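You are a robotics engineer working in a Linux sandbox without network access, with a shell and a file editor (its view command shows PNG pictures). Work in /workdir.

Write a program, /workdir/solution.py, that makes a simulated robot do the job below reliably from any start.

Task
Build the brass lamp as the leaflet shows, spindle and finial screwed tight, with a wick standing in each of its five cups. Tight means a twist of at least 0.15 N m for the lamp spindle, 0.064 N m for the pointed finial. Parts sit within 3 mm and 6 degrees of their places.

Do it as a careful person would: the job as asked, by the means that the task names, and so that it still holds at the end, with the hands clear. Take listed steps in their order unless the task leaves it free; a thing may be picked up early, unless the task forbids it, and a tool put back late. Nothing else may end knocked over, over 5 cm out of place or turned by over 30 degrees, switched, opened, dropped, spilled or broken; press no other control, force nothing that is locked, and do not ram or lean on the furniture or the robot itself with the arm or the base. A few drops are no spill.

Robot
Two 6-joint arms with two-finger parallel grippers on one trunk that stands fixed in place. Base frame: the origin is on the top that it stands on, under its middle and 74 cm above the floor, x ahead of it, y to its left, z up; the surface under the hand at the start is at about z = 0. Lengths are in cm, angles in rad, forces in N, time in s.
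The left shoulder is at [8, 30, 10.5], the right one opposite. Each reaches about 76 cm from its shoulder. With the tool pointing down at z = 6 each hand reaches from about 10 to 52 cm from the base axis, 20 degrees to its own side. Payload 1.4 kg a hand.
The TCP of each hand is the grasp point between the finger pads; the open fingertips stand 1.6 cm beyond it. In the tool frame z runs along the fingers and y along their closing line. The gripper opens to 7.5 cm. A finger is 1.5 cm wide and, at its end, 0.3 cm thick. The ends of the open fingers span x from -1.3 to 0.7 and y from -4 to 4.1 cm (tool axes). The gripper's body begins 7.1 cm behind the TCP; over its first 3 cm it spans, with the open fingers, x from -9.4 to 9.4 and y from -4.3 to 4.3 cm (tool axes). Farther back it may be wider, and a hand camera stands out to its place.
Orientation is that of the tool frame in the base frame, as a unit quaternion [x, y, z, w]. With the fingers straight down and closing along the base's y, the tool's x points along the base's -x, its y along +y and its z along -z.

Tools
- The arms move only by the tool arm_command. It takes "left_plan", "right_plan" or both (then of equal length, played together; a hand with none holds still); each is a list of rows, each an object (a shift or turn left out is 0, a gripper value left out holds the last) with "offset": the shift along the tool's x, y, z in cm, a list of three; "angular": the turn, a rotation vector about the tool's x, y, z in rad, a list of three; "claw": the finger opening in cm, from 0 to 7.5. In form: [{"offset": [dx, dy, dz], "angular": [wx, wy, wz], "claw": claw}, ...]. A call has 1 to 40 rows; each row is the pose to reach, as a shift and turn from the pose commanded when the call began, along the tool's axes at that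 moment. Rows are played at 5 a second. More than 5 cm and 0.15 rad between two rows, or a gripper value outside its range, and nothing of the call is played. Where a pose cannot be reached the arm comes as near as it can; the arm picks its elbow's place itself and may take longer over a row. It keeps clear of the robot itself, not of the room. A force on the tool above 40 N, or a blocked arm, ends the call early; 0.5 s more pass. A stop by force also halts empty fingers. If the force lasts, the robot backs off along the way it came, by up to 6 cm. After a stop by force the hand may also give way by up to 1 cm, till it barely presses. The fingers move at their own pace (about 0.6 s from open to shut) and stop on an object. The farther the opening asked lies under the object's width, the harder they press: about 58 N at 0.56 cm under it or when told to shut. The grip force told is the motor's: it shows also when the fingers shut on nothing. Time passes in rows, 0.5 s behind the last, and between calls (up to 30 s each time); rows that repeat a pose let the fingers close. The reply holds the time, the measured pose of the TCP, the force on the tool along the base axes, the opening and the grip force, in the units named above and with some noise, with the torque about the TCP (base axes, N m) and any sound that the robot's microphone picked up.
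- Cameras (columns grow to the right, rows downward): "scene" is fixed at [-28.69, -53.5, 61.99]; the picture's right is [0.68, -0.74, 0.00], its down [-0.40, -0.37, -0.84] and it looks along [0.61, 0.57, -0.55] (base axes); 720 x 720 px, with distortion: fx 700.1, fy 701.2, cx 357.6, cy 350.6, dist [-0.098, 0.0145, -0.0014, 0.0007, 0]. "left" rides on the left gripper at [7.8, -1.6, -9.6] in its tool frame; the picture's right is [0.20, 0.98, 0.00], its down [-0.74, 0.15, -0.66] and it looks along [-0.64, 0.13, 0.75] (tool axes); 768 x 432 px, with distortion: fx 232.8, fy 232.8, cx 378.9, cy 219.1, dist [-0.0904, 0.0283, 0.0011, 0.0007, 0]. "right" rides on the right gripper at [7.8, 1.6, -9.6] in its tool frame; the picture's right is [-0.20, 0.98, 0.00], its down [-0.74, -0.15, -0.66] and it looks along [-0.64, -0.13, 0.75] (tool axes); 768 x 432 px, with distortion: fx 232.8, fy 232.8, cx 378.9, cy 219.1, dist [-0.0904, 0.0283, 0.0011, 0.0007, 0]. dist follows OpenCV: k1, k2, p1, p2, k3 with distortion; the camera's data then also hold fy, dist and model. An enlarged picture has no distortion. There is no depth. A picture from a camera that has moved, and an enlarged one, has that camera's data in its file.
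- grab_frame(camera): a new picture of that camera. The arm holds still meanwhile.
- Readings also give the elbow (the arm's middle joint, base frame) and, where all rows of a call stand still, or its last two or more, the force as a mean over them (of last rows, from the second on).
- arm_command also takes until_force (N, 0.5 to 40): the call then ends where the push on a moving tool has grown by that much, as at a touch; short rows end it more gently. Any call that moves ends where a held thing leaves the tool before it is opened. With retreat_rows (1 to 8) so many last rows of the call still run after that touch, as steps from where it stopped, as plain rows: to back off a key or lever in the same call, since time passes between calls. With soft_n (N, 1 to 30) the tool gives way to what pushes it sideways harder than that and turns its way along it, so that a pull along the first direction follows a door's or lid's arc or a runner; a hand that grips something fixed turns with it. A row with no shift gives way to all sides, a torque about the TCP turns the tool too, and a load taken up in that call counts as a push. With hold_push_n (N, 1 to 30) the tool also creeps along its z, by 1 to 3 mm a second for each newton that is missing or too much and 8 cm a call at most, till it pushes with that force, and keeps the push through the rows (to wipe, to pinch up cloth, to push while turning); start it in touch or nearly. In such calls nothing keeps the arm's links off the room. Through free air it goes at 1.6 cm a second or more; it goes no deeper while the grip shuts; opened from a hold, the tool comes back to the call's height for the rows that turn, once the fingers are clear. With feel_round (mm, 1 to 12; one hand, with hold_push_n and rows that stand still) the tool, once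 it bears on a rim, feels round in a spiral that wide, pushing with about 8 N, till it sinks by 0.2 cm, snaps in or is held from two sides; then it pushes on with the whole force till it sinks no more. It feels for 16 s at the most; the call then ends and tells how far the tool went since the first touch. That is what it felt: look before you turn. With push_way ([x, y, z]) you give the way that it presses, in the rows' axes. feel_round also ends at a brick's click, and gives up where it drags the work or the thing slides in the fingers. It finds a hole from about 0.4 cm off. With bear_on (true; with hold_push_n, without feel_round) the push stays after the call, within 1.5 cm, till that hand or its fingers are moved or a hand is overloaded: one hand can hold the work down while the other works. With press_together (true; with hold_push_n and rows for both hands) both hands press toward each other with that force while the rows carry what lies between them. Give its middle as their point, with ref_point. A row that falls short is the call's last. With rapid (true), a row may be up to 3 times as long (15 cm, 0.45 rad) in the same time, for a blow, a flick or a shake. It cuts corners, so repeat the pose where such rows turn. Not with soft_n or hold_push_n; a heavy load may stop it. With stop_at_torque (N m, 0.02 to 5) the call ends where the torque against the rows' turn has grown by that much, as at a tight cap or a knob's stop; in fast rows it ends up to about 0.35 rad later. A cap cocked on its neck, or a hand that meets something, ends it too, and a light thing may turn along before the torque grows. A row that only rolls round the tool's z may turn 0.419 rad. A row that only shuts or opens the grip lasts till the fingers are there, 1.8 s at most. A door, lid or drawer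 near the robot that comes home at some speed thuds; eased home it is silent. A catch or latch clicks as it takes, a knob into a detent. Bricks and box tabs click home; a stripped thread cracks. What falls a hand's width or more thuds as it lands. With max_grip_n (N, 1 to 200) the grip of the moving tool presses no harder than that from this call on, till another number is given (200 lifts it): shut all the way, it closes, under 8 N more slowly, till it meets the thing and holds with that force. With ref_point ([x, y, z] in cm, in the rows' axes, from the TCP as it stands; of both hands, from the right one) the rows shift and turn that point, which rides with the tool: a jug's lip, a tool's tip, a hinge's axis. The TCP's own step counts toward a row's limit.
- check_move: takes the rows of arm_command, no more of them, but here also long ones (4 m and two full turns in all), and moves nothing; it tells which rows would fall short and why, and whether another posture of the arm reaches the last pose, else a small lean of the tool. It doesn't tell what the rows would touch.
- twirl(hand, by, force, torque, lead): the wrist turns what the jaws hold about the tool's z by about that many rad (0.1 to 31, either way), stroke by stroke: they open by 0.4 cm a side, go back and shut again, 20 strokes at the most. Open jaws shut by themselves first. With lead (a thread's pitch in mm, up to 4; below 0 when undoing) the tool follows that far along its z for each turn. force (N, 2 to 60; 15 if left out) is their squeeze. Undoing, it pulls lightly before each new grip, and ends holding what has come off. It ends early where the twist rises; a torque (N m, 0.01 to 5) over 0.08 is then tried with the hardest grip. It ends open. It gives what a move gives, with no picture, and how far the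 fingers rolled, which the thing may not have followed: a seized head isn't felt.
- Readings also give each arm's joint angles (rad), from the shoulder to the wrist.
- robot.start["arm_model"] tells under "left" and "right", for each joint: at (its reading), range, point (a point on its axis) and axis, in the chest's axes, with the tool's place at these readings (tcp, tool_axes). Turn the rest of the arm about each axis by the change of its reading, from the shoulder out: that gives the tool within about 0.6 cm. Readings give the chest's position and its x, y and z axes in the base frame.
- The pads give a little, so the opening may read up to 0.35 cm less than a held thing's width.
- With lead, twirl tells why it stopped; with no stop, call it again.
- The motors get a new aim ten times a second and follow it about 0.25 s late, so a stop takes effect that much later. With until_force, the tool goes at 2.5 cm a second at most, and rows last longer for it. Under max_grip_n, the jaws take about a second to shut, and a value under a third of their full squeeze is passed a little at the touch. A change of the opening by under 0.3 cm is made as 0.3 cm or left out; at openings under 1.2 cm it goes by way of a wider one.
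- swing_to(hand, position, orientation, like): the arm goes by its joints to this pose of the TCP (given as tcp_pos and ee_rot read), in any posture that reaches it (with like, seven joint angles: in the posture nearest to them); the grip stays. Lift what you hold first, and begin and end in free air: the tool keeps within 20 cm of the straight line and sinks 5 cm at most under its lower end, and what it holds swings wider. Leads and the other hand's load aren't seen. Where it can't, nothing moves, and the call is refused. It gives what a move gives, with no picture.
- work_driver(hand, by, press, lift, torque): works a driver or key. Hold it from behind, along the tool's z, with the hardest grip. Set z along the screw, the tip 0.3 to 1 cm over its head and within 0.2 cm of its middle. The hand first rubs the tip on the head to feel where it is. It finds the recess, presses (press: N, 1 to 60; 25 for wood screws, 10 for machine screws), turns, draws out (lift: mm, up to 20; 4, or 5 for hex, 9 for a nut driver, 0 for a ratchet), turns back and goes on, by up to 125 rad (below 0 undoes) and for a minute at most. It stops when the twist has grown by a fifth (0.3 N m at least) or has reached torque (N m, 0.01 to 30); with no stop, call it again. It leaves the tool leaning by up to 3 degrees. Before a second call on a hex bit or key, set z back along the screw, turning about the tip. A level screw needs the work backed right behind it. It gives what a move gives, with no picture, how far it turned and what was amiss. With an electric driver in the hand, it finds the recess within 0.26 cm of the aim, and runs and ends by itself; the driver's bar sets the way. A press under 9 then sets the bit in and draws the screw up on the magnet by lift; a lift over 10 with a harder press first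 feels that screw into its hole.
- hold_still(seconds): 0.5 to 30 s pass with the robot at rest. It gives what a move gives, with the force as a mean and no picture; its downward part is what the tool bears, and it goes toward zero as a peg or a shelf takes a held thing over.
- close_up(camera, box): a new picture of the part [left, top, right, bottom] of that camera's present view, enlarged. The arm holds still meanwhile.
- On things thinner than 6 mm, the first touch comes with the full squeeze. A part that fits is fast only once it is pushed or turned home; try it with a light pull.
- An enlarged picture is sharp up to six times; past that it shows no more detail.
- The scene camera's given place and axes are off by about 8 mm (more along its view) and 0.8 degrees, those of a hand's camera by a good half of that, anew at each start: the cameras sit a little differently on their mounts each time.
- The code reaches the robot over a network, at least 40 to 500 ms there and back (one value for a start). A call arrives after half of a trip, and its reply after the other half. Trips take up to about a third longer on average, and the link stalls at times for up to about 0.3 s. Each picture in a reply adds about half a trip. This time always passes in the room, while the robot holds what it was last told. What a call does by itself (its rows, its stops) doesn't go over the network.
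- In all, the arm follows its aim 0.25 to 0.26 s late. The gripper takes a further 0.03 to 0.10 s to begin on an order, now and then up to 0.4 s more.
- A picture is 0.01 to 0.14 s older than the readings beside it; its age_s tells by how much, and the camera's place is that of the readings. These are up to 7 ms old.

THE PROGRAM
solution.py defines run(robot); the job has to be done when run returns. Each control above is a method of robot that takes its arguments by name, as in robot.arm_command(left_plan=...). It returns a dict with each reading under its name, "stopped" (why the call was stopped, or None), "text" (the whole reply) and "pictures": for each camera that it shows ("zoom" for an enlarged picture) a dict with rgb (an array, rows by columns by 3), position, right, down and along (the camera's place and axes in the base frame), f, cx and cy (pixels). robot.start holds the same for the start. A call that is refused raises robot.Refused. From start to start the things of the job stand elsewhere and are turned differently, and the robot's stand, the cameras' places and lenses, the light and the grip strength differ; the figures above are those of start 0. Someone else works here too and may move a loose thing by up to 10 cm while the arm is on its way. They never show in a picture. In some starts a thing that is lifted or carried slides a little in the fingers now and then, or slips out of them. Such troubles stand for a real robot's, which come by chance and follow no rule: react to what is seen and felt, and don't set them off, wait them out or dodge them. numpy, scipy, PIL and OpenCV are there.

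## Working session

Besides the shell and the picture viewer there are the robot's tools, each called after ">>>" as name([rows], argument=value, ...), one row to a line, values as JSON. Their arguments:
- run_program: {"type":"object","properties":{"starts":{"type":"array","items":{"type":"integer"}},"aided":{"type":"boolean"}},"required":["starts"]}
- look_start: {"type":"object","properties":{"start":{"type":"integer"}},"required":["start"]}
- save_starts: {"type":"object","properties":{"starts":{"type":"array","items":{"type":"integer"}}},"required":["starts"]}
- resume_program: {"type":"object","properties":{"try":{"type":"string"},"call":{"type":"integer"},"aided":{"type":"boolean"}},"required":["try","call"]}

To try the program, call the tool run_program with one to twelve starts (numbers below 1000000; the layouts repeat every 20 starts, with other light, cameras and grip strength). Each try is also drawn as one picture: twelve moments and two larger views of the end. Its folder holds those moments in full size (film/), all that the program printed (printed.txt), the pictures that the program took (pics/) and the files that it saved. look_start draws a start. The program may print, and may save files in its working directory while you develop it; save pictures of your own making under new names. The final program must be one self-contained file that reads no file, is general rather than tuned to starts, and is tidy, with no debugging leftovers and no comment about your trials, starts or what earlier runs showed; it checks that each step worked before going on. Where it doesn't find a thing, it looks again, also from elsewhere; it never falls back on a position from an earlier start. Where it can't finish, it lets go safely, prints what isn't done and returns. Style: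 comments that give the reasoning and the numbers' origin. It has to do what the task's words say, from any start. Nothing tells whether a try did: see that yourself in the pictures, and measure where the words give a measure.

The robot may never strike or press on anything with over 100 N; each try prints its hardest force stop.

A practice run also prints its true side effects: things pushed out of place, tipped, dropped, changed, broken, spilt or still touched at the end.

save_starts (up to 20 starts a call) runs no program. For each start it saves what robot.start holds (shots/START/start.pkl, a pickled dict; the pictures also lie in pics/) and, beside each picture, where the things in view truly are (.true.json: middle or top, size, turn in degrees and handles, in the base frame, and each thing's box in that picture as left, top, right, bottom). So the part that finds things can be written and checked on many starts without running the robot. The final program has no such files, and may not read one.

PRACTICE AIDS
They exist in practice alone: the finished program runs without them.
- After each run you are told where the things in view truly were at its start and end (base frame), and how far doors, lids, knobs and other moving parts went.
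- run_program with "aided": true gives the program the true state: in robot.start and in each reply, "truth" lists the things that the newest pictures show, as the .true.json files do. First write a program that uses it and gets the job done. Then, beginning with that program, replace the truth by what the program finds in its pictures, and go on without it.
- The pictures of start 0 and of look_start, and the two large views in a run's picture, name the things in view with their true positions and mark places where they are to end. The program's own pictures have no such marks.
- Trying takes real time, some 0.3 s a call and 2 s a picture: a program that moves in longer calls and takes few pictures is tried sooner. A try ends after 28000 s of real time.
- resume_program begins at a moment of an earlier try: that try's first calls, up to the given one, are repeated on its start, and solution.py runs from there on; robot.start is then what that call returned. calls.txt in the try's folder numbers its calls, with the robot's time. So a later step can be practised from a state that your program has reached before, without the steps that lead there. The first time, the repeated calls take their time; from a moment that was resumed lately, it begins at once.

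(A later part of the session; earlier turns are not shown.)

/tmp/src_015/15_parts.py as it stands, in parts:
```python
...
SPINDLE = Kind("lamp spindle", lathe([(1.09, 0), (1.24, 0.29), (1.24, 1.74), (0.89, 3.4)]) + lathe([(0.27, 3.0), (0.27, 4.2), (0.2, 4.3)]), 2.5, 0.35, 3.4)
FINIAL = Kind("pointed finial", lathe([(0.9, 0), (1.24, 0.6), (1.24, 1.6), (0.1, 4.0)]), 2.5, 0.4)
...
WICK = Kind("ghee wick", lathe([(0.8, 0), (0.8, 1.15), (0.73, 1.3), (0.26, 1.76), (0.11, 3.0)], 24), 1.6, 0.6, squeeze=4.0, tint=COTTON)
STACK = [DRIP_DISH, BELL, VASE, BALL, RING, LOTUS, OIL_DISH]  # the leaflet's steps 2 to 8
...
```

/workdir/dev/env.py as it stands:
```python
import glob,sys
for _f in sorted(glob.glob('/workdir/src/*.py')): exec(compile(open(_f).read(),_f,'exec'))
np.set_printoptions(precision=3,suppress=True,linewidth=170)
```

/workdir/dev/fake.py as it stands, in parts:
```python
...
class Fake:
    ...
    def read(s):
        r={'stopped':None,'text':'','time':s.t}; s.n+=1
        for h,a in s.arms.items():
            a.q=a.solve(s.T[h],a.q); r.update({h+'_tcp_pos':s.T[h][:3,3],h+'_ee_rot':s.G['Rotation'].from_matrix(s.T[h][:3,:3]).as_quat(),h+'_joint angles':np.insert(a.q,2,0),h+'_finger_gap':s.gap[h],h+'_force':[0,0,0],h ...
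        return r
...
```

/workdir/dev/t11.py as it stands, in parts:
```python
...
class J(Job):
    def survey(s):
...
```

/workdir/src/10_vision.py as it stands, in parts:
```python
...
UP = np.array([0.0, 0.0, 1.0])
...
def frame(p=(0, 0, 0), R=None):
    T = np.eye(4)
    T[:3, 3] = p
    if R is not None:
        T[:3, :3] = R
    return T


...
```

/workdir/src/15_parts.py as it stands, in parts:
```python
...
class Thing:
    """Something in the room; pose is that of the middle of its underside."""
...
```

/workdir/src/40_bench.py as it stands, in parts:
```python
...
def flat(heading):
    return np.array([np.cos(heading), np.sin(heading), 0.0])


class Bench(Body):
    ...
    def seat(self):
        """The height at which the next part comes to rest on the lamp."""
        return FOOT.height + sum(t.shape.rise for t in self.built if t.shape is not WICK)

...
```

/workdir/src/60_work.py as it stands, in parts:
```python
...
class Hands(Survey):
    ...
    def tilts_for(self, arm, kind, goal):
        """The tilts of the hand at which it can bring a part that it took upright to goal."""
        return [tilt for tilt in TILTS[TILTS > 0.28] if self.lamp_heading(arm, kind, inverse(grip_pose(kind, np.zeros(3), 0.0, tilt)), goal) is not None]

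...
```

```bash
cd /workdir; cat src/60_work.py src/65_lamp.py
```

```text
# --------------------------------------------------------------------------- taking and putting down
def pinch_pose(point, lowest, heading, tilt):
    """The tool's pose that has a point between the pads, raised if need be to keep the fingertips over lowest."""
    axes = tool_axes(heading, tilt)
    T = frame(point - axes @ PAD, axes)
    return shifted(T, max(lowest - apply(T, FINGERTIP)[:, 2].min(), 0.0) * UP)


def grip_pose(kind, place, heading, tilt):
    """The tool's pose for a part that stands at a place."""
    return pinch_pose(place, place[2] + kind.tip, heading, tilt)


def taking(thing, heading, tilt):
    """The tool's pose for a part that stands or has fallen over."""
    if thing.upright:
        return grip_pose(thing.shape, thing.place, heading, tilt)
    return pinch_pose(apply(thing.pose, thing.shape.waist * UP), thing.points[:, 2].min() + 0.2, heading, tilt)


def width_of(thing):
    return thing.shape.width if thing.upright else 2 * thing.shape.radius


def carrying(hold, place, heading):
    """The tool's pose that has a part, posed at hold in the tool's frame, upright at a place."""
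    axis = hold[:3, 2]
    axes = tool_axes(heading, np.arctan2(-axis[0], -axis[2]))
    axes = rot(np.cross(axes @ axis, UP)) @ axes
    return frame(place - axes @ hold[:3, 3], axes)


def slid(held, x):
    """A held thing's pose, shifted by x[:3], turned by x[3:6] about the pads and by x[6] about its own axis."""
    return shifted(turned(held.pose, x[3:6], PAD), x[:3]) @ frame(R=rot(x[6] * UP))


HOVER = 5.0  # over the tallest loose part, the spindle
CLEAR = 0.45  # share of an outline with an edge by it that counts as seen; chance gives up to 0.35
TILTS = np.radians(np.arange(-30, 47, 4))  # at the table the hand's body sets one limit, its camera the other


class Gone(Trouble):
    """A thing is not where it was."""

    def __init__(self, thing):
        super().__init__("the %s is not where it should be" % thing.shape.name)
        self.thing = thing


class LampGone(Trouble):
    """The lamp is not where it was."""


class Hands(Survey):
    def own_space(self, arm, gap, without=None, loaded=False):
        """The room without the other arm, which gives way when the time comes."""
        space = self.space(arm, gap, without, loaded)
        space.other = space.other[:1]
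        return space

    def lamp_heading(self, arm, kind, hold, place, enough=0.5):
        """The heading nearest the arm's own direction at which it can bring a held part down over a place."""
        space = self.own_space(arm, kind.width + 1.0)
        for turn in sorted(np.arange(-1.5, 1.51, 0.15), key=abs):
            heading = arm.bearing(place) + turn
            if space.least([carrying(hold, place + z * UP, heading) for z in (0.6, 2.0, 4.0)]) > enough:
                return heading
        return None

    def tilts_for(self, arm, kind, goal):
        """The tilts of the hand at which it can bring a part that it took upright to goal."""
        return [tilt for tilt in TILTS[TILTS > 0.28] if self.lamp_heading(arm, kind, inverse(grip_pose(kind, np.zeros(3), 0.0, tilt)), goal) is not None]

    def grasps(self, arm, thing, tilts, opening, worth):
        """Poses to take a thing from, the best first by their room and by worth(pose)."""
        space, axis, found = self.own_space(arm, opening, thing), thing.pose[:3, 2], []
        if abs(axis[2]) > 0.95:
            headings = arm.bearing(thing.place) + np.radians(np.arange(-132, 133, 12))
        else:  # the fingers have to close across its axis
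            headings = np.arctan2(axis[1], axis[0]) + np.array([0, np.pi])
        for heading, tilt in itertools.product(headings, tilts):
            G = taking(thing, heading, tilt)
            # The fingertips have to go near the floor, so the test is made with them a little higher.
            room = space.least([shifted(G, z * UP) for z in (0.6, HOVER)])
            if room > 0.55:
                found.append((3 * min(room, 0.85) - 0.3 * abs(wrap(heading - arm.bearing(thing.place))) + worth(G), G))
        return [G for _, G in sorted(found, key=lambda pair: -pair[0])]

    def close_look(self, arm, points, margin):
        """An enlarged picture of things whose places are known well enough to trust any edge there:
        at a grazing angle brass mirrors without any tint."""
        view = self.look(arm, points, margin)
        view.plain = 0.3
        return view

    def look_at(self, arm, thing, points, margin):
        view = self.close_look(arm, points[::4], margin)
        view.blinds += [(t.shape, inverse(view.pose) @ t.pose) for t in self.loose + self.lamp() if t is not thing]
        return view

    def check_round(self, arm):
        """Makes sure that the loose things near the hand still stand where they did."""
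        view = self.look(arm)
        self.refresh([view])
        for thing in self.loose:
            if norm(thing.place - view.pose[:3, 3]) < 25:
                fit = Fit([(view, thing.shape)], lambda x: [inverse(view.pose) @ shifted(thing.pose, x)], np.zeros(3), [0.3, 0.3, 0.15], (6, 4, 3), count=60)
                self.note("near", thing.shape.name, fit.points[0], fit.support[0])
                if fit.points[0] >= 25 and fit.support[0] < 0.2:
                    raise Gone(thing)

    def check_place(self, arm, thing):
        """Measures a loose thing afresh from where the hand is."""
        view = self.look_at(arm, thing, thing.points, 0.8)
        before = inverse(view.pose) @ thing.pose
        start = (view.pose @ best_shift(view, thing.shape, before, 0.5 / norm(before[:3, 3]))[0])[:3, 3] - thing.place

        def pose(x):
            return shifted(turned(thing.pose, x[3] * UP, apply(thing.pose, thing.shape.centre)), x[:3])
        fit = Fit([(view, thing.shape)], lambda x: [inverse(view.pose) @ pose(x)], np.zeros(4), [0.3, 0.3, 0.1, 0.1], NARROW[1:], x=np.r_[start, 0])
        self.note("place", thing.shape.name, fit.x, fit.support, fit.points)
        if fit.share < CLEAR:
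            raise Gone(thing)
        thing.pose = pose(fit.x)

    def check_hold(self, arm):
        """Measures how the part lies between the fingers, which leave it free to slide along the pads
        and to swing about the closing line, and little else. Tells by how much that has changed."""
        held = arm.held
        if self.lost(arm):
            raise Trouble("the %s is not between the fingers" % held.shape.name)
        view = self.look_at(arm, held, apply(arm.pose, held.points), 0.9)
        starts = [(NARROW, 0, 0, 0), (WIDE, 0, 0, 0)] + [(WIDE, *start) for start in ((0.4, 0.4, 0), (0, 0, 0.25), (0, 0, -0.25), (-0.4, 0.4, 0), (0.4, -0.4, 0), (0.8, 0.8, 0))]
        fit = best_fit(Fit([(view, held.shape)], lambda x: [inverse(arm.mount()) @ slid(held, x)], np.zeros(7),
                           [0.3, 0.1, 0.3, 0.025, 0.1, 0.025, 0.1], reaches, x=[across, 0, along, 0, swing, 0, 0])
                       for reaches, across, along, swing in starts)
        self.note("hold", held.shape.name, fit.x, fit.support, fit.points, arm.gap)
        self.drawn([(view, held.shape)], [inverse(arm.mount()) @ slid(held, fit.x)])
        if fit.share < CLEAR:
            raise Trouble("the %s does not lie in the fingers as it should" % held.shape.name)
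        held.pose = slid(held, fit.x)
        return norm(fit.x[:3]) + 2 * abs(fit.x[4])

    @staticmethod
    def lost(arm):
        return arm.gap < 0.5 * arm.held.shape.width

    def hover(self, arm, poses):
        """Goes over the first of the poses that there is a way to."""
        for T in itertools.islice(poses, 6):
            try:
                self.travel(arm, shifted(T, HOVER * UP))
            except Stopped:
                raise
            except Trouble:
                continue
            if self.in_reach(arm, self.postures(arm, spaced([arm.goal, T], 10.0))):
                return T
        raise Trouble("the %s arm finds no way down" % arm.side)

    def pick(self, arm, thing, grasps, opening):
        kind = thing.shape
        self.jaws(arm, opening, 200)
        G = self.hover(arm, grasps)
        heading, tilt = heading_of(G), tilt_of(G)
        self.note("grasp", kind.name, np.degrees([heading, tilt]))
        self.check_round(arm)
        for height in (1.2, 0.15):
            self.check_place(arm, thing)
            G = taking(thing, heading, tilt)
            self.correct(arm, shifted(G, height * UP))
        self.trim(arm, PAD, apply(G, PAD), 0.1)
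        # The closing fingers centre the part and set its axis square to their closing line.
        hold = inverse(arm.pose) @ thing.pose
        hold = turned(hold, np.cross(hold[:3, 2], hold[:3, 2] * [1, 0, 1]), PAD)
        hold[1, 3] = 0.0
        self.jaws(arm, 0.0, kind.squeeze)
        self.loose.remove(thing)
        arm.held = Thing(kind, hold)
        self.move(arm, shifted(G, HOVER * UP), speed=6.0)
        self.check_hold(arm)

    def let_go(self, arm, wider=1.6):
        self.jaws(arm, min(max(arm.gap, arm.held.shape.width) + wider, 7.5))
        arm.held, arm.bias = None, np.zeros(6)

    def retreat(self, arm):
        """Takes a hand some way off whatever it is near: back, up, or both, as there is the most room."""
        space, start, back = self.space(arm), arm.goal, -flat(heading_of(arm.goal))

        def room(way):
            return sum(min(space.least([shifted(start, shift)]), 2.0) for shift in (way[0], (way[0] + way[1]) / 2, way[1]))
        self.withdraw(arm, *max([(1.2 * UP, 1.5 * UP + 4.5 * back), (2.0 * UP, 4.5 * UP), (2.0 * UP, 4.0 * UP + 3.0 * back),
                                 (2.0 * back, 4.5 * back + UP)], key=room))

    def open_spots(self, arm, kind, near):
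        """Level places with room round them for a part, the best first."""
        def room(xy):
            return min([norm(xy - t.middle[:2]) - t.shape.bound for t in self.loose] + [norm(xy - self.foot[:2, 3]) - 9.0]
                       + [abs(off_tray(tray, xy) + 0.4) + 1.0 for tray in self.trays]  # a rim is low
                       + [(self.leaflet[:2, 3] - xy) @ self.leaflet[:2, 0] - 5.0, xy[0] - 10.0, 48.0 - abs(xy[1])]) - kind.bound
        spots = [arm.base[:2] + r * flat(a)[:2] for r in range(18, 40, 3) for a in np.arange(-1.3, 1.31, 0.13)]
        spots = [xy for xy in spots if room(xy) > 1.3]
        return [self.floor_at(xy) for xy in sorted(spots, key=lambda xy: 0.06 * norm(xy - near[:2]) - min(room(xy), 3.5))]

    def set_down(self, arm, near):
        """Sets the held part on an open spot, as near to upright as the hand can turn it."""
        held, space = arm.held, self.own_space(arm, arm.gap + 1.0)
        spots = self.open_spots(arm, held.shape, near)[:30]

        def poses():
            for tilt in sorted(TILTS, key=lambda tilt: lean(frame(R=tool_axes(0.0, tilt)) @ held.pose)):
                for turn, spot in itertools.product((0.0, 0.5, -0.5), spots):
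                    T = held.shape.resting(spot + 0.15 * UP, tool_axes(arm.bearing(spot) + turn, tilt) @ held.pose[:3, :3]) @ inverse(held.pose)
                    T = shifted(T, max(spot[2] + 0.2 - apply(T, FINGERTIP)[:, 2].min(), 0.0) * UP)
                    if space.least([shifted(T, z * UP) for z in (0.6, HOVER)]) > 0.55:
                        yield T
                        break
        T = self.hover(arm, poses())
        self.note("DOWN", held.shape.name, T[:3, 3], np.degrees(tilt_of(T)), lean(T @ held.pose))
        if self.lost(arm):
            raise Trouble("the %s is not between the fingers" % held.shape.name)
        self.correct(arm, shifted(T, 0.8 * UP))
        self.correct(arm, T)
        self.let_go(arm, 1.2)
        self.withdraw(arm, HOVER * UP)
        self.search(T[:3, 3])

    def rearrange(self, thing, near, neighbours=2):
        """Moves a part that has fallen over or is hemmed in to an open spot, turning it toward upright
        on the way. If the fingers cannot get at it, a neighbour is moved instead."""
        def worth(G):
            hold = inverse(G) @ thing.pose
            return -0.1 * min(lean(frame(R=tool_axes(0.0, tilt)) @ hold) for tilt in TILTS[2:])
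        opening = width_of(thing) + 1.0
        for arm in self.arms_for(thing.place) if opening < 7.5 else ():
            grasps = self.grasps(arm, thing, TILTS, opening, worth)
            if grasps:
                self.note("REARRANGE", thing.shape.name, thing.middle, lean(thing.pose))
                self.pick(arm, thing, grasps, opening)
                return self.set_down(arm, near)
        others = [t for t in self.loose if t is not thing and norm(t.middle - thing.middle) < 12]
        if not neighbours or not others:
            raise Trouble("there is no way to take the %s" % thing.shape.name)
        other = min(others, key=lambda t: norm(t.middle - thing.middle) - t.shape.bound)
        return self.rearrange(other, 3 * other.place - 2 * thing.place, neighbours - 1)


# --------------------------------------------------------------------------- measuring at the lamp
class Eyes(Hands):
    def watch(self, worker, poses):
        """Puts the other hand where it leaves the worker room for these poses and its camera sees the
        top of the lamp across the worker's line of sight in the last of them."""
        arm, top = self.other(worker), self.foot[:3, 3] + ROD_TOP * UP
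        heading, hand = heading_of(poses[-1]), hand_balls(worker, 5.0)[::2]
        room = np.vstack([np.vstack([moved_balls(T, hand), link_balls(worker, q)])
                          for T, q in ((T, worker.joints_for(T)) for T in poses) if q is not None])

        def across(T):
            way = (top - (T @ arm.mount())[:3, 3]) * [1, 1, 0]
            return abs(np.cross(flat(heading), way)[2]) / norm(way)
        if arm.watching and across(arm.goal) > 0.6 and ball_gap(self.space(worker).other, room) > 3.5:
            return
        self.note("watch")
        self.jaws(arm, 7.5, 200)
        self.go_to_first(arm, self.viewpoints(arm, box_points(top, 4.0, -3, 4), (20, 38), (ROD_TOP + 1.5, ROD_TOP + 7),
                                              lambda T: across(T) - norm(T[:3, 3] - top) / 50, room))
        arm.watching = True

    def fit_lamp(self, views, marks, part, pose, spread, yaws=(0.0,)):
        """Fits the lamp's place and turn, by some of its things (marks), together with one part.
        pose(x, lamp) is that part's pose for parameters x of the given spread. Gives x, the lamp's
        pose as the first view has it, and the support of the part and of the marks in each view."""
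        size, shapes = len(spread), [part] + [t.shape for t in marks]
        sights = [(view, shape) for view in views for shape in shapes]
        local = [inverse(self.foot) @ t.pose for t in marks]
        whole = [(t.shape, inverse(self.foot) @ t.pose) for t in self.lamp()]

        def lamp(x):
            return shifted(self.foot, x[size:size + 3]) @ frame(R=rot(x[size + 3] * UP))

        def poses(x):
            # The two arms' own measures of the room differ by a millimetre or two.
            cameras = [inverse(shifted(view.pose, k * x[-3:])) for k, view in enumerate(views)]
            return [C @ T for C in cameras for T in [pose(x[:size], lamp(x))] + [lamp(x) @ L for L in local]]

        def blinds(x, k):
            first, now = k - k % len(shapes), poses(x)
            foot = now[first + 1] @ inverse(local[0])
            return [(part, now[first])] + [(shape, foot @ L) for shape, L in whole]
        fit = best_fit(Fit(sights, poses, np.r_[np.zeros(size + 3), yaw, np.zeros(3)], np.r_[spread, [0.2] * 3, 0.1, [0.2] * 3], reaches, blinds=blinds)
                       for yaw in yaws for reaches in (NARROW, WIDE))
        self.note("lamp", part.name, fit.x, fit.support, fit.points)
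        self.drawn(sights, poses(fit.x))
        good, count = (fit.support * fit.points).reshape(len(views), -1), fit.points.reshape(len(views), -1)
        return fit.x[:size], lamp(fit.x), good[:, 0] / np.maximum(count[:, 0], 15), good[:, 1:].sum(1) / np.maximum(count[:, 1:].sum(1), 15)

    def follow_lamp(self, pose):
        self.foot = shifted(pose, -pose[2, 3] * UP)

    def aim(self, arm, target, marks):
        """Measures, with both cameras, the held part's hold and where a point of the lamp (given in the
        foot's frame) lies in this arm's own measure."""
        held = arm.held
        if self.lost(arm):
            raise Trouble("the %s is not between the fingers" % held.shape.name)
        points = np.vstack([apply(arm.pose, held.points[::4]), box_points(apply(self.foot, target), 0.8, -2.5, 0)]
                           + [t.points[::4] for t in marks if t.shape is OIL_DISH])
        views = [self.close_look(a, points, 0.4) for a in (arm, self.other(arm))]
        self.note("creep", views[0].tool[:3, 3] - arm.pose[:3, 3])
        for again in (False, True):
            x, lamp, own, seen = self.fit_lamp(views, marks, held.shape, lambda x, _: views[0].tool @ slid(held, x), [0.15, 0.04, 0.15, 0.015, 0.05, 0.015, 0.1])
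            if own[0] > CLEAR + 0.1 or again:
                break
            self.check_hold(arm)  # it may have slid
        if seen.max() < CLEAR:
            raise LampGone("the lamp is not where it was")
        held.pose = slid(held, x)
        self.follow_lamp(lamp)
        return apply(lamp, target)

    def inspect(self, arms, part, above=0.0, turned_by=(0.0,)):
        """Where a part of the lamp is, in the first arm's measure, how far that is off its place (cm) and
        how far it leans (degrees); None if it is not seen there. above: how much higher it is expected."""
        lamp = self.lamp()
        own = lamp[2 + self.built.index(part)]
        marks = [t for t in lamp if t is not own and t.shape is not WICK and t.points[:, 2].max() > own.place[2] - 3.0]
        whole_dish = part.shape is WICK or len(turned_by) > 1
        points = np.vstack([own.points[::4], own.points[::4] + above * UP, box_points(own.place, 1.5, -2.0, 0)]
                           + [t.points[::4] for t in marks if t.shape is OIL_DISH and whole_dish])
        views = [self.close_look(arm, points, 0.6) for arm in arms]

        def pose(x, lamp):
            return lamp @ shifted(part.pose, above * UP) @ nudge(np.r_[x, 0])
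        x, lamp, seen, _ = self.fit_lamp(views, marks, part.shape, pose, [0.15, 0.15, 0.3, 0.04, 0.04], turned_by)
        if seen.max() < CLEAR:
            return None
        self.follow_lamp(lamp)
        return pose(x, lamp)[:3, 3], x[:3] + above * UP, float(np.degrees(norm(x[3:])))

    def view_lamp(self, arm, part):
        """Takes a hand to a new place from which it sees a part of the lamp."""
        place, before = apply(self.foot, part.place), arm.goal[:3, 3]
        self.jaws(arm, 7.5, 200)
        self.go_to_first(arm, self.viewpoints(arm, box_points(place, 3.5, -1.5, 4), (15, 26), (max(place[2], 7) + 1, max(place[2], 7) + 7),
                                              lambda T: min(norm(T[:3, 3] - before), 10) - norm(T[:3, 3] - place) / 3))

    def find_lamp(self):
        """Finds the lamp anew. It may be anywhere near, so both hands look from their own sides."""
        views = []
        for arm in (self.left, self.right):
            self.park(arm)
            self.jaws(arm, 3.5, 200)
            views += self.first_looks(arm, FIRST_LOOKS[2:4])
        self.refresh(views)
        self.find_foot(views)
        lamp = self.lamp()
        for view in views:
            view.blinds = view.blinds[:2]

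        def pose(x):
            return shifted(self.foot, [x[0], x[1], 0]) @ frame(R=rot(x[2] * UP))
        fit = best_fit(Fit([(view, t.shape) for view in views for t in lamp],
                           lambda x: [inverse(view.pose) @ pose(x) @ inverse(self.foot) @ t.pose for view in views for t in lamp],
                           [0, 0, yaw], [1.0, 1.0, 0.2], (10, 6, 4, 3), count=60) for yaw in np.radians([0, 18, 36, 54]))
        self.foot = pose(fit.x)
        self.note("LAMP", self.foot[:3, 3], fit.share)
```

```bash
cd /workdir; cat src/70_job.py dev/logger.py dev/fake.py dev/t11.py
```

```text
# --------------------------------------------------------------------------- the job
class Thread:
    """A screwed part: the top of the stud that it goes on, how far over its seat it stands when the
    thread begins, the pitch, the twist asked for, and the grips that are tried to give that."""

    def __init__(self, top, run, pitch, twist, grips):
        self.top, self.run, self.pitch, self.twist, self.grips = top, run, pitch, twist, grips


# The pads slip at about 0.0095 N m for each newton of grip, so the grip doses the twist. The whole
# lamp turns on the table from about 0.3 N m on.
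THREADS = {SPINDLE: Thread(ROD_TOP, 0.75, 0.125, 0.15, (18, 24, 28, 34, 42)),
           FINIAL: Thread(21.3, 0.6, 0.1, 0.064, (12, 15, 18, 22, 27))}
RUNNING_GRIP = 7.0


class Job(Eyes):
    def entry(self, part):
        """The point, in the foot's frame, where a part's underside first meets the lamp."""
        if part.shape is WICK:
            return part.place + (CUP_RIM - CUP_FLOOR) * UP
        return (THREADS[part.shape].top if part.shape in THREADS else ROD_TOP) * UP

    def marks(self, part):
        """The things of the lamp that a part is aimed by."""
        if part.shape is WICK:
            return [t for t in self.lamp() if t.shape is OIL_DISH]
        return self.lamp()[-1:] if part.shape is FINIAL else self.lamp()[1:2]

    def poses_at_lamp(self, part, hold, heading):
        """The poses that a hand needs room for to put a part on the lamp."""
        entry = apply(self.foot, self.entry(part))
        swings = [carrying(hold, entry, heading + turn) for turn in (0.9, -0.9) if part.shape in THREADS]
        return swings + [carrying(hold, place, heading) for place in (apply(self.foot, part.place), entry + 3.0 * UP)]

    def fetch(self, part):
        """Picks up a loose thing for a place on the lamp, such that it can be brought there. Gives the arm."""
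        kind, goal = part.shape, apply(self.foot, self.entry(part))
        # The farther the hand leans, the lower it can go before its body meets the rod's top.
        best_tilt = 0.8 if part.place[2] < 6 or kind in THREADS else 0.6
        tilts = {arm: self.tilts_for(arm, kind, goal) for arm in (self.left, self.right)}
        for _ in range(6):
            things = sorted((t for t in self.loose if t.shape is kind), key=lambda t: norm(t.place[:2] - goal[:2]))
            if not things:
                raise Trouble("the %s is not found" % kind.name)
            for wider, choice, thing in itertools.product((1.6, 1.0), (0, 1), (t for t in things if t.upright)):
                arm = self.arms_for(thing.place)[choice]
                grasps = self.grasps(arm, thing, tilts[arm], kind.width + wider, lambda G: -1.5 * abs(tilt_of(G) - best_tilt))
                if grasps:
                    hold = inverse(grasps[0]) @ thing.pose
                    heading = self.lamp_heading(arm, kind, hold, goal, 0.0) or arm.bearing(goal)
                    self.watch(arm, [grasps[0], shifted(grasps[0], HOVER * UP)] + self.poses_at_lamp(part, hold, heading))
                    self.pick(arm, thing, grasps, kind.width + wider)
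                    return arm
            # Both arms reach the table before the lamp.
            self.rearrange(things[0], things[0].place if tilts[self.arms_for(things[0].place)[0]] else self.foot[:3, 3] - [13, 0, 0])
        raise Trouble("there is no way to take the %s" % kind.name)

    def bring(self, arm, part):
        """Carries the held thing to 3 cm over where it enters. Gives the hand's heading there."""
        entry = apply(self.foot, self.entry(part))
        heading = self.lamp_heading(arm, part.shape, arm.held.pose, entry, 0.3)
        if heading is None:
            raise Trouble("the %s cannot be brought to its place as it is held" % part.shape.name)
        self.travel(arm, carrying(arm.held.pose, entry + 3.0 * UP, heading))
        self.watch(arm, self.poses_at_lamp(part, arm.held.pose, heading))
        self.check_hold(arm)
        return heading

    def line_up(self, arm, part, heading):
        """Brings the held thing to 4 mm over where it enters. Gives that point in the arm's own measure."""
        entry = self.entry(part)
        self.correct(arm, carrying(arm.held.pose, apply(self.foot, entry) + 1.2 * UP, heading))
        place = self.aim(arm, entry, self.marks(part))
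        self.correct(arm, carrying(arm.held.pose, place + 0.6 * UP, heading))
        for _ in range(3):
            self.trim(arm, arm.held.place, place + 0.4 * UP)
            place = self.aim(arm, entry, self.marks(part))
            self.note("off", apply(arm.pose, arm.held.place) - place, lean(arm.pose @ arm.held.pose))
            if norm((apply(arm.pose, arm.held.place) - place)[:2]) < 0.1:
                break
        return place

    def sink(self, arm, depth):
        """A careful step straight down. Gives by how much the hand has been held up."""
        before = apply(arm.pose, arm.held.place)
        self.steer(arm, arm.held.place, apply(arm.goal, arm.held.place) - depth * UP)
        self.note("sink", apply(arm.pose, arm.held.place) - before + depth * UP, arm.force)
        return apply(arm.pose, arm.held.place)[2] - before[2] + depth

    def enter(self, arm, top, depth, step):
        """Lowers the held thing to depth under the point top, and stops where the hand is held up by
        3 mm, which its springiness makes about 5 N. Gives the depth that it got to."""
        lag, steps = 0.0, int(np.ceil(depth / step)) + 1
        way = apply(arm.pose, arm.held.place)[2] - top[2] + depth
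        for _ in range(steps):
            lag += self.sink(arm, way / steps)
            if lag > 0.3:
                break
        return top[2] - apply(arm.pose, arm.held.place)[2]

    def lift_off(self, arm, top):
        self.note("BLOCKED", arm.held.shape.name)
        self.move(arm, shifted(arm.goal, (top[2] + 1.5 - apply(arm.goal, arm.held.place)[2]) * UP), speed=4.0)
        self.check_hold(arm)

    def stack(self, arm, part, heading):
        """Slides a part down the rod, as far as the hand has room; it slides the rest by itself."""
        for _ in range(3):
            top = self.line_up(arm, part, heading)
            if self.enter(arm, top, 0.9, 0.4) > 0.55 and self.check_hold(arm) < 0.35:
                break
            self.lift_off(arm, top)
        else:
            raise Trouble("the %s does not go onto the rod" % part.shape.name)

        def at(z):
            return carrying(arm.held.pose, np.r_[top[:2], z], heading)
        space, low = self.space(arm, part.shape.width + 1.6, loaded=False), part.place[2] + top[2] - ROD_TOP + 0.15
        while space.least([at(low)]) < 0.5 and low < top[2] - 1.2:
            low += 0.2
        self.move(arm, at(low), speed=4.0, until_force=12.0)
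        self.note("low", low - part.place[2], apply(arm.pose, arm.held.place) - apply(arm.goal, arm.held.place), arm.force)
        if part.shape is OIL_DISH:  # the lamp's frame turns with the only part that is not round
            pose = arm.pose @ arm.held.pose
            self.foot = frame(self.foot[:3, 3], rot(np.arctan2(pose[1, 0], pose[0, 0]) * UP))

    def start_thread(self, arm, part, heading):
        """Sets a part on its stud, and makes the first turn under a light push so that the thread catches."""
        thread = THREADS[part.shape]
        for _ in range(3):
            top = self.line_up(arm, part, heading)
            self.enter(arm, top, thread.top - part.place[2] - thread.run + 0.5, 0.25)
            seat = self.aim(arm, part.place, self.lamp()[-1:])
            off = apply(arm.pose, arm.held.place) - seat
            self.note("entered", off)
            if off[2] < thread.run + 0.18 and norm(off[:2]) < 0.3:
                break
            self.lift_off(arm, top)
        else:
            raise Trouble("the %s does not go onto its thread" % part.shape.name)
        space = self.space(arm, loaded=False)
        turns = [turned(arm.goal, -angle * UP, top) for angle in np.arange(0.1, 0.85, 0.1)]
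        turns = list(itertools.takewhile(lambda T: space.least([T]) > 0.25, turns))
        if turns:
            self.move(arm, *turns)

    def stand_wick(self, arm, part, heading):
        """The fingertips do not fit into a cup beside the wick, so they stop just over its rim."""
        top = self.line_up(arm, part, heading)
        room = apply(arm.pose, FINGERTIP)[:, 2].min() - apply(arm.pose, arm.held.place)[2]
        self.enter(arm, top, min(room, CUP_RIM - CUP_FLOOR) - 0.08, 0.4)

    def put_on(self, part):
        arm = self.worker = self.fetch(part)
        heading = self.bring(arm, part)
        (self.stand_wick if part.shape is WICK else self.start_thread if part.shape in THREADS else self.stack)(arm, part, heading)
        self.let_go(arm, 1.0 if part.shape is WICK else 1.4)
        self.built.append(part)
        self.retreat(arm)

    def locate(self, part, heights=(0.0,), turned_by=(0.0,)):
        """Looks for a part of the lamp, from other places too if need be; see inspect."""
        arms = [self.worker] + [arm for arm in [self.other(self.worker)] if arm.watching and part.place[2] > 13]
        for look in range(3):
            if look:
                arms = [(self.worker, self.other(self.worker))[look - 1]]
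                self.view_lamp(arms[0], part)
            for above in heights:
                found = self.inspect(arms, part, above, turned_by)
                self.note("seated", part.shape.name, found)
                if found and found[1][2] < max(heights) + 0.3 and norm(found[1][:2]) < (0.4 if part.shape is WICK else 0.3) and found[2] < 6:
                    return found
        raise Gone(part)

    def sweep(self, arm, kind, place, tilt):
        """The headings between which the hand can swing round a part on the lamp, the higher first."""
        space, middle, ends = self.own_space(arm, kind.width + 1.2), arm.bearing(place), []
        for way in (1, -1):
            turn = 0.0
            while turn < 1.1 and space.least([grip_pose(kind, place + z * UP, middle + way * (turn + 0.1), tilt) for z in (0.25, 0.9)]) > 0.3:
                turn += 0.05
            ends.append(middle + way * turn)
        return ends

    def stroke(self, arm, kind, place, tilt, headings, grip, advance):
        """Grips at the first heading and swings round the part's axis to the second, so that the part
        turns clockwise, and lets go. Gives the twist read at the end."""
        def arc(first, last, drop):
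            return [grip_pose(kind, place - w * drop * UP, first + w * (last - first), tilt) for w in np.linspace(0, 1, 12)[1:]]
        back = arc(headings[0] + wrap(heading_of(arm.goal) - headings[0]), headings[0], 0.0)
        arm.bias = np.zeros(6)
        self.move(arm, *back)
        self.trim(arm, PAD, apply(back[-1], PAD), 0.15)
        self.jaws(arm, 0.0, grip)
        gripped = abs(arm.gap - kind.width) < 0.5
        if gripped:
            self.move(arm, *arc(*headings, advance))
        twist = arm.torque[2]
        self.note("stroke", grip, arm.pose[:3, 3] - arm.goal[:3, 3], arm.force, twist, arm.gap)
        self.jaws(arm, kind.width + 1.1)
        if not gripped:
            raise Trouble("the %s is not between the fingers" % kind.name)
        return twist

    def screw(self, part):
        """Screws a part that stands on its stud down, and tightens it."""
        arm, kind, thread = self.worker, part.shape, THREADS[part.shape]
        heights = thread.run, thread.run / 2, 0.0
        gap = max(self.locate(part, heights)[1][2], 0.0)
        seat = apply(self.foot, part.place)
        tilt = max(np.radians([38, 42, 46, 50, 54]), key=lambda tilt: -np.diff(self.sweep(arm, kind, seat, tilt))[0] - abs(tilt - 0.8))
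        high, low = self.sweep(arm, kind, seat, tilt)
        middle = (high + low) / 2
        self.note("sweep", np.degrees([tilt, high, low]))
        self.watch(arm, [grip_pose(kind, seat, heading, tilt) for heading in (high, low, middle)])
        self.jaws(arm, kind.width + 1.6, 200)
        self.travel(arm, grip_pose(kind, seat + (gap + 1.0) * UP - 3.5 * flat(middle), middle, tilt))
        for back in (1.0, 0.0):
            found = self.inspect([arm, self.other(arm)], part, gap)
            if found is None:
                raise Trouble("the %s is not seen on its thread" % kind.name)
            self.correct(arm, grip_pose(kind, found[0] - back * flat(middle), middle, tilt))
        seat = found[0] - gap * UP
        advance, free = thread.pitch * (high - low) / (2 * np.pi), []
        for _ in range(14):
            for _ in range(int(np.clip(gap / advance, 2, 6))):
                free.append(self.stroke(arm, kind, seat + gap * UP, tilt, (high, low), RUNNING_GRIP, advance))
                gap = max(gap - advance, 0.0)
            found = self.inspect([self.other(arm)], part, gap)
            self.note("gap", gap, found)
            gap = gap if found is None else max(found[1][2], 0.0)
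            if gap < 0.1:
                break
        rest = np.median(free[:10])  # what the joints' friction reads as
        for _ in range(12):
            if self.stroke(arm, kind, seat, tilt, (high, low), thread.grips[0], 0.05) - rest > 0.0095 * thread.grips[0] / 2:
                break
        for grip in thread.grips[1:]:
            twists = [self.stroke(arm, kind, seat, tilt, (middle + 0.25, middle - 0.25), grip, 0.1) - rest for _ in range(2)]
            if min(twists) > 1.25 * thread.twist + 0.02:
                break
        else:
            raise Trouble("the %s does not get tight" % kind.name)
        self.note("tight", kind.name, rest, twists)
        self.retreat(arm)

    def free_hands(self, part):
        """After a trouble: empties the hands safely and takes them clear. Gives where a part was lost, if one was."""
        for arm in (self.left, self.right):
            if arm.held:
                place = apply(arm.pose, arm.held.place)
                off = place - apply(self.foot, self.entry(part))
                entered = norm(off[:2]) < 0.5 and off[2] < -0.45
                if not entered and not self.lost(arm):
                    self.retreat(arm)
                    return self.set_down(arm, arm.base + 28 * flat(0.0))
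                if arm.held.shape is part.shape and norm(off[:2]) < 1.5:
                    self.built.append(part)  # it may well be in its place; the next look tells
                self.let_go(arm)
                self.retreat(arm)
                return place
            if self.space(arm).least([arm.goal]) < 2.0:
                self.jaws(arm, min(arm.gap + 1.0, 7.5))
                self.retreat(arm)
        return None

    def recover(self, trouble, part):
        """Gets back to empty hands and a known room."""
        hint = None
        if isinstance(trouble, Gone):
            hint = apply(self.foot, part.place) if trouble.thing is part else trouble.thing.place
        lost_at = self.free_hands(part)
        if isinstance(trouble, Gone):
            (self.built if trouble.thing is part else self.loose).remove(trouble.thing)
        if isinstance(trouble, LampGone):
            self.find_lamp()
        self.search(hint if lost_at is None else lost_at)

    def mount(self, part):
        """Gets a part into its place on the lamp and makes sure of it, through whatever troubles come."""
        trouble = None
        for _ in range(8):
            try:
                if trouble:
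                    self.recover(trouble, part)
                if part not in self.built:
                    self.put_on(part)
                if part.shape in THREADS:
                    self.screw(part)
                # Tightening may have turned the dish; it looks the same every 72 degrees.
                return self.locate(part, turned_by=np.radians([0, -24, 24]) if part.shape in THREADS else (0.0,))
            except Trouble as new:
                self.note("TROUBLE", new)
                trouble = new
        raise trouble

    def build(self):
        self.survey()
        self.search()
        self.note("SURVEYED", len(self.loose))
        for kind in STACK + [SPINDLE, FINIAL]:
            self.mount(Thing(kind, frame(self.seat() * UP)))
        floor = next(t for t in self.built if t.shape is OIL_DISH).place[2] + CUP_FLOOR
        # The farthest cup comes first, so that no hand has to reach over a wick.
        for cup in sorted(CUPS, key=lambda cup: -norm(apply(self.foot, [*cup, 0]) - self.right.base)):
            self.mount(Thing(WICK, frame([*cup, floor])))
        for arm in (self.right, self.left):
            self.park(arm)
        self.note("DONE")


def run(robot):
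    job = Job(robot)
    try:
        job.build()
    except Trouble as trouble:
        print("Not done:", trouble)
import pickle as _pk, time as _time, traceback as _tb
np.set_printoptions(precision=2,suppress=True,linewidth=250)
LOG=[]; NOTES=[]; _T0=_time.time()
_call=Body.call
def _now():
    for l in LOG[::-1]:
        if 'time' in l[2]: return l[2]['time']
    return 0
def _logged(self,name,**k):
    r=_call(self,name,**k)
    LOG.append((name,k,{a:b for a,b in r.items() if a!='pictures'},{c:{a:b for a,b in p.items() if a!='rgb'} for c,p in r.get('pictures',{}).items()}))
    if r['stopped']: _note(self,'STOP',name,r['stopped'][:90])
    for line in r['text'].split('\n'):
        if 'heard' in line: _note(self,'HEARD',line)
    return r
Body.call=_logged
def _note(self,*w):
    s='%d %.0fs '%(len(LOG),_now())+' '.join('%.2f'%x if isinstance(x,(float,np.floating)) else str(x) for x in w); NOTES.append(s)
    with open('notes.txt','a') as f: f.write(s+'\n')
    if w[0].isupper() and w[0]!='SURVEYED': print(s[:150])
Body.note=_note
def _drawn(self,sights,poses):
    ims={}
    for (v,s),C in zip(sights,poses):
        im=ims.setdefault(id(v),v.rgb[:,:,::-1].astype(np.uint8).copy())
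        p,n=outline(s,C,v,120)
        if len(p):
            for u in v.pixels(flatten(apply(C,p))): cv2.circle(im,tuple((u*16).astype(int).tolist()),12,(0,255,0),-1,cv2.LINE_AA,4)
    cv2.imwrite('fit_%04d.jpg'%len(LOG),np.hstack([i[::-1,::-1] for i in ims.values()]))
Body.drawn=_drawn
def _shown(self,views,things):
    ims=[]
    for v in views:
        im=v.rgb[:,:,::-1].astype(np.uint8).copy()
        for t in things:
            C=inverse(v.pose)@t.pose; p,n=outline(t.shape,C,v,80)
            if len(p):
                for u in v.pixels(flatten(apply(C,p))): cv2.circle(im,tuple((u*16).astype(int).tolist()),12,(0,255,0),-1,cv2.LINE_AA,4)
        ims.append(im[::-1,::-1])
    ims=ims[:len(ims)//2*2]
    cv2.imwrite('round_%04d.jpg'%len(LOG),np.vstack([np.hstack(ims[::2]),np.hstack(ims[1::2])]))
Body.shown=_shown
_run=run
def run(robot):
    try: _run(robot)
    except Exception: print(_tb.format_exc()[-700:])
    finally:
        print('calls',len(LOG),'sim %.0f real %.0f cpu %.0f'%(_now(),_time.time()-_T0,_time.process_time()))
        _pk.dump(LOG,open('log.pkl','wb'))
        _pk.dump({k:(v if k!='pictures' else {c:{a:b for a,b in p.items() if a!='rgb'} for c,p in v.items()}) for k,v in robot.start.items()},open('start.pkl','wb'))
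"""Kinematic stand-in for the robot: checks planning code without the simulator."""
import pickle,numpy as np
class Fake:
    class Refused(Exception): pass
    def __init__(s,n,G):
        s.start=pickle.load(open(f'/workdir/shots/{n}/start.pkl','rb')); s.G=G
        s.arms={h:G['Arm'](h,s.start) for h in('left','right')}; s.T={h:a.home.copy() for h,a in s.arms.items()}; s.gap={h:7.5 for h in s.arms}; s.t=0; s.n=0
    def read(s):
        r={'stopped':None,'text':'','time':s.t}; s.n+=1
        for h,a in s.arms.items():
            a.q=a.solve(s.T[h],a.q); r.update({h+'_tcp_pos':s.T[h][:3,3],h+'_ee_rot':s.G['Rotation'].from_matrix(s.T[h][:3,:3]).as_quat(),h+'_joint angles':np.insert(a.q,2,0),h+'_finger_gap':s.gap[h],h+'_force':[0,0,0],h+'_wrist_torque':[0,0,0],h+'_grasp_force':0})
        return r
    def arm_command(s,**k):
        G=s.G
        for h in s.arms:
            rows=k.get(h+'_plan')
            if rows:
                assert len(rows)<=40; last=np.eye(4); s.t+=len(rows)*.2+.7
                for r in rows:
                    S=G['frame'](r.get('offset',[0,0,0]),G['rot'](r.get('angular',[0.,0,0])))
                    assert G['norm'](S[:3,3]-last[:3,3])<5 and G['norm'](G['rotvec'](S[:3,:3]@last[:3,:3].T))<.15,(G['norm'](S[:3,3]-last[:3,3]),G['norm'](G['rotvec'](S[:3,:3]@last[:3,:3].T))); last=S; s.arms[h].q=s.arms[h].solve(s.T[h]@S,s.arms[h].q)
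                    if 'claw' in r: s.gap[h]=r['claw'] if r['claw']>0 else s.gap[h]
                s.T[h]=s.T[h]@last
        return s.read()
    def check_move(s,**k): return {'stopped':None,'text':'every row is in reach'}
exec(open('/workdir/dev/env.py').read())
import time,json,traceback
exec(open('/workdir/dev/fake.py').read())
KINDS={k.name:k for k in ALL_PARTS}
def layout(n):
    import pickle
    T={}
    L=[t for f in glob.glob(f'/workdir/shots/{n}/pics/*.true.json') for t in (lambda j:j if isinstance(j,list) else j.get('things',j))(json.load(open(f)))]
    for f in glob.glob(f'/workdir/runs/01[34]_start{n}/log.pkl'): L+=[t for l in pickle.load(open(f,'rb')) for t in l[2].get('truth') or []]
    for t in L: T.setdefault((t['name'],tuple(np.round(np.array(t['centre'][:2])/1.5))),t)
    return list(T.values())
class J(Job):
    def survey(s):
        for t in layout(s.n):
            P=frame([*t['centre'][:2],0],rot(np.radians(t['yaw'])*UP))
            if t['name']=='red tray':
                y=(t['yaw']+45)%90-45; s.trays.append(Thing(TRAY,frame(P[:3,3],rot(np.radians(y)*UP))))
            elif t['name']=='lamp foot': s.foot=P
            elif t['name'] in KINDS and not any(u.shape is KINDS[t['name']] and norm(u.place[:2]-P[:2,3])<2 for u in s.loose): s.loose.append(Thing(KINDS[t['name']],shifted(P,.4*UP)))
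        s.leaflet=frame([max(t.place[0] for t in s.trays+[Thing(None,s.foot)])+13.5,3,0])
        for a in(s.left,s.right): s.play(a,[a.joints_for(T) for T in spaced([a.goal,frame(a.base+[18,3*a.sign,21],tool_axes(0,.55))],10)])
    def search(s,*a): pass
    def check_round(s,*a): pass
    def check_place(s,*a): pass
    def check_hold(s,*a): return 0
    def aim(s,arm,target,marks):
        if abs(target[2]-s.seat())<.01 and s.seat()>16 and arm.held.shape is not WICK: arm.held.pose=inverse(arm.pose)@frame(apply(s.foot,target)+.6*UP)
        return apply(s.foot,target)
    def inspect(s,arms,part,above=0,yaws=0): return apply(s.foot,part.place)+above*UP,np.array([0,0,above]),0
    def look(s,*a): pass
    def jaws(s,arm,o,f=None):
        super().jaws(arm,o,f)
        if o==0: s.robot.gap[arm.side]=arm.gap=2.5 if arm.goal[2,3]>15 else arm.gap-1.6
    def stroke(s,arm,kind,place,tilt,headings,grip,advance):
        s.k=getattr(s,'k',0)+1
        if s.k%8==1: super().stroke(arm,kind,place,tilt,headings,grip,advance)
        return (grip-7)*.02
    def note(s,*w):
        if w[0] in('grasp',): s.out.append('%s %d/%d'%(w[1][:4],*w[2]))
        if w[0]=='sweep': s.out.append('sweep t%d %d'%(w[1][0],w[1][1]-w[1][2]))
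        if w[0]=='watch': s.out.append('W')
        if w[0]=='low': s.out.append('(%.1f)'%w[1])
        if w[0] in('TROUBLE','REARRANGE','BLOCKED'): s.out.append('%s %s'%w[:2])
    def bring(s,arm,part):
        h=super().bring(arm,part)
        if arm.held.shape is WICK: s.out.append('>%s%d'%(arm.side[0],np.degrees(h)))
        return h
for n in map(int,sys.argv[1:]):
    r=Fake(n,globals()); t=time.time(); j=J(r); j.n=n; j.out=[]
    try: j.build()
    except Trouble as e: j.out.append('FAIL %s'%e)
    print(n,'%.0fs sim %.0f'%(time.time()-t,r.t),' '.join(j.out),flush=True)
```

```bash
cd /workdir; export OMP_NUM_THREADS=1; cat dev/sub.py dev/env.py; grep -n "least(" src/*.py | grep -v "def least" | grep -n "near" ; cat > /tmp/t11b.py <<'E'
src=open('/workdir/dev/t11.py').read().split('for n in map')[0]
exec(src)
for n in range(20):
    r=Fake(n,globals()); j=J(r); j.n=n; j.out=[]; j.survey()
    for kind in STACK+[SPINDLE,FINIAL]: j.built.append(Thing(kind,frame(j.seat()*UP)))
    j.loose=[]
    out=[]
    for a in np.radians(np.arange(0,360,45)):
        goal=j.foot[:3,3]+5.24*flat(a)+17*UP
        s=''
        for arm in (j.left,j.right):
            t=np.degrees(j.tilts_for(arm,WICK,goal)); s+=('%s%d-%d'%(arm.side[0],t.min(),t.max()) if len(t) else arm.side[0]+'-')
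        out.append(s)
    print(n,j.foot[:2,3].round(0),' '.join(out),flush=True)
E
python3 /tmp/t11b.py
```

```text
def sub(p,*pairs):
    p='/workdir/'+p; s=open(p).read()
    for a,b in zip(pairs[::2],pairs[1::2]):
        assert a in s,(p,a)
        s=s.replace(a,b)
    open(p,'w').write(s)
def cut(p,a,b,new):
    p='/workdir/'+p; s=open(p).read(); i=s.index(a); j=s.index(b,i) if b else len(s)
    open(p,'w').write(s[:i]+new+s[j:])
import glob,sys
for _f in sorted(glob.glob('/workdir/src/*.py')): exec(compile(open(_f).read(),_f,'exec'))
np.set_printoptions(precision=3,suppress=True,linewidth=170)
0 [28.  1.] l22-46r26-46 l22-46r26-46 l18-46r26-46 l18-46r22-46 l18-46r22-46 l22-46r18-46 l22-46r22-46 l26-46r22-46
1 [34.  3.] l29-46r38-46 l22-46r- l22-46r38-46 l18-46r29-46 l22-46r22-46 l22-46r22-46 l29-46r22-46 l29-29r26-46
2 [25.  8.] l18-46r29-46 l18-46r46-46 l18-46r46-46 l18-46r29-46 l18-46r22-46 l18-46r22-46 l18-46r22-46 l18-29r22-46
3 [33.  2.] l29-46r34-46 l22-46r- l22-46r38-46 l18-46r26-46 l22-46r22-46 l22-46r22-46 l29-46r22-46 l29-29r26-46
4 [37.  3.] l34-46r42-46 l26-46r- l22-46r42-46 l22-46r29-46 l22-46r26-46 l26-46r22-46 l34-46r26-46 l-r29-46
5 [28. -4.] l29-46r22-46 l22-46r22-29 l22-46r22-46 l22-46r18-46 l22-46r18-46 l26-46r18-46 l38-46r18-46 l-r18-46
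6 [21. -3.] l26-46r22-46 l18-46r22-46 l18-46r22-38 l18-46r18-46 l18-46r18-46 l22-46r18-46 l26-46r18-46 l26-46r18-46
7 [26. -0.] l22-46r22-46 l22-46r26-46 l18-46r22-46 l18-46r22-46 l18-46r18-46 l22-46r18-46 l22-46r18-46 l26-46r22-46
8 [37.  8.] l26-46r46-46 l22-46r- l22-46r- l18-46r38-46 l22-46r29-46 l22-46r26-46 l29-46r29-46 l26-46r38-46
9 [30.  7.] l22-46r38-46 l18-46r- l18-46r46-46 l18-46r29-46 l18-46r26-46 l18-46r22-46 l22-46r22-46 l22-34r26-46
10 [35. 12.] l22-46r46-46 l22-46r- l18-46r- l18-46r42-46 l18-46r34-46 l18-46r29-46 l22-46r34-46 l22-46r38-46
11 [26.  7.] l18-46r29-46 l18-46r- l18-46r42-46 l18-46r29-46 l18-46r22-46 l18-46r22-46 l18-46r22-46 l22-29r26-46
12 [32.  7.] l22-46r38-46 l22-46r- l18-46r46-46 l18-46r34-46 l18-46r26-46 l18-46r22-46 l22-46r26-46 l22-29r29-46
13 [28.  3.] l22-46r26-46 l18-46r29-29 l18-46r29-46 l18-46r26-46 l18-46r22-46 l22-46r18-46 l22-46r22-46 l22-46r22-46
14 [30. 12.] l18-46r42-46 l18-46r- l18-46r- l18-46r38-46 l18-46r34-46 l18-46r26-46 l18-46r29-46 l22-46r34-46
15 [37. -3.] l42-46r34-46 l29-46r- l26-46r34-46 l22-46r26-46 l26-46r22-46 l34-46r22-46 l42-46r22-46 l-r26-46
16 [28.  2.] l22-46r26-46 l22-46r29-34 l18-46r26-46 l18-46r22-46 l18-46r22-46 l22-46r18-46 l26-46r22-46 l26-46r22-46
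17 [32.  2.] l26-46r29-46 l22-46r- l18-46r34-46 l18-46r26-46 l18-46r22-46 l22-46r22-46 l26-46r22-46 l26-29r22-46
18 [24. 12.] l18-46r34-46 l18-46r- l18-46r- l22-46r34-46 l18-46r29-46 l18-46r26-46 l18-46r26-46 l18-34r29-46
19 [26.  2.] l22-46r26-46 l18-46r26-46 l18-46r26-46 l18-46r22-46 l18-46r22-46 l22-46r18-46 l22-46r22-46 l22-46r22-46
```

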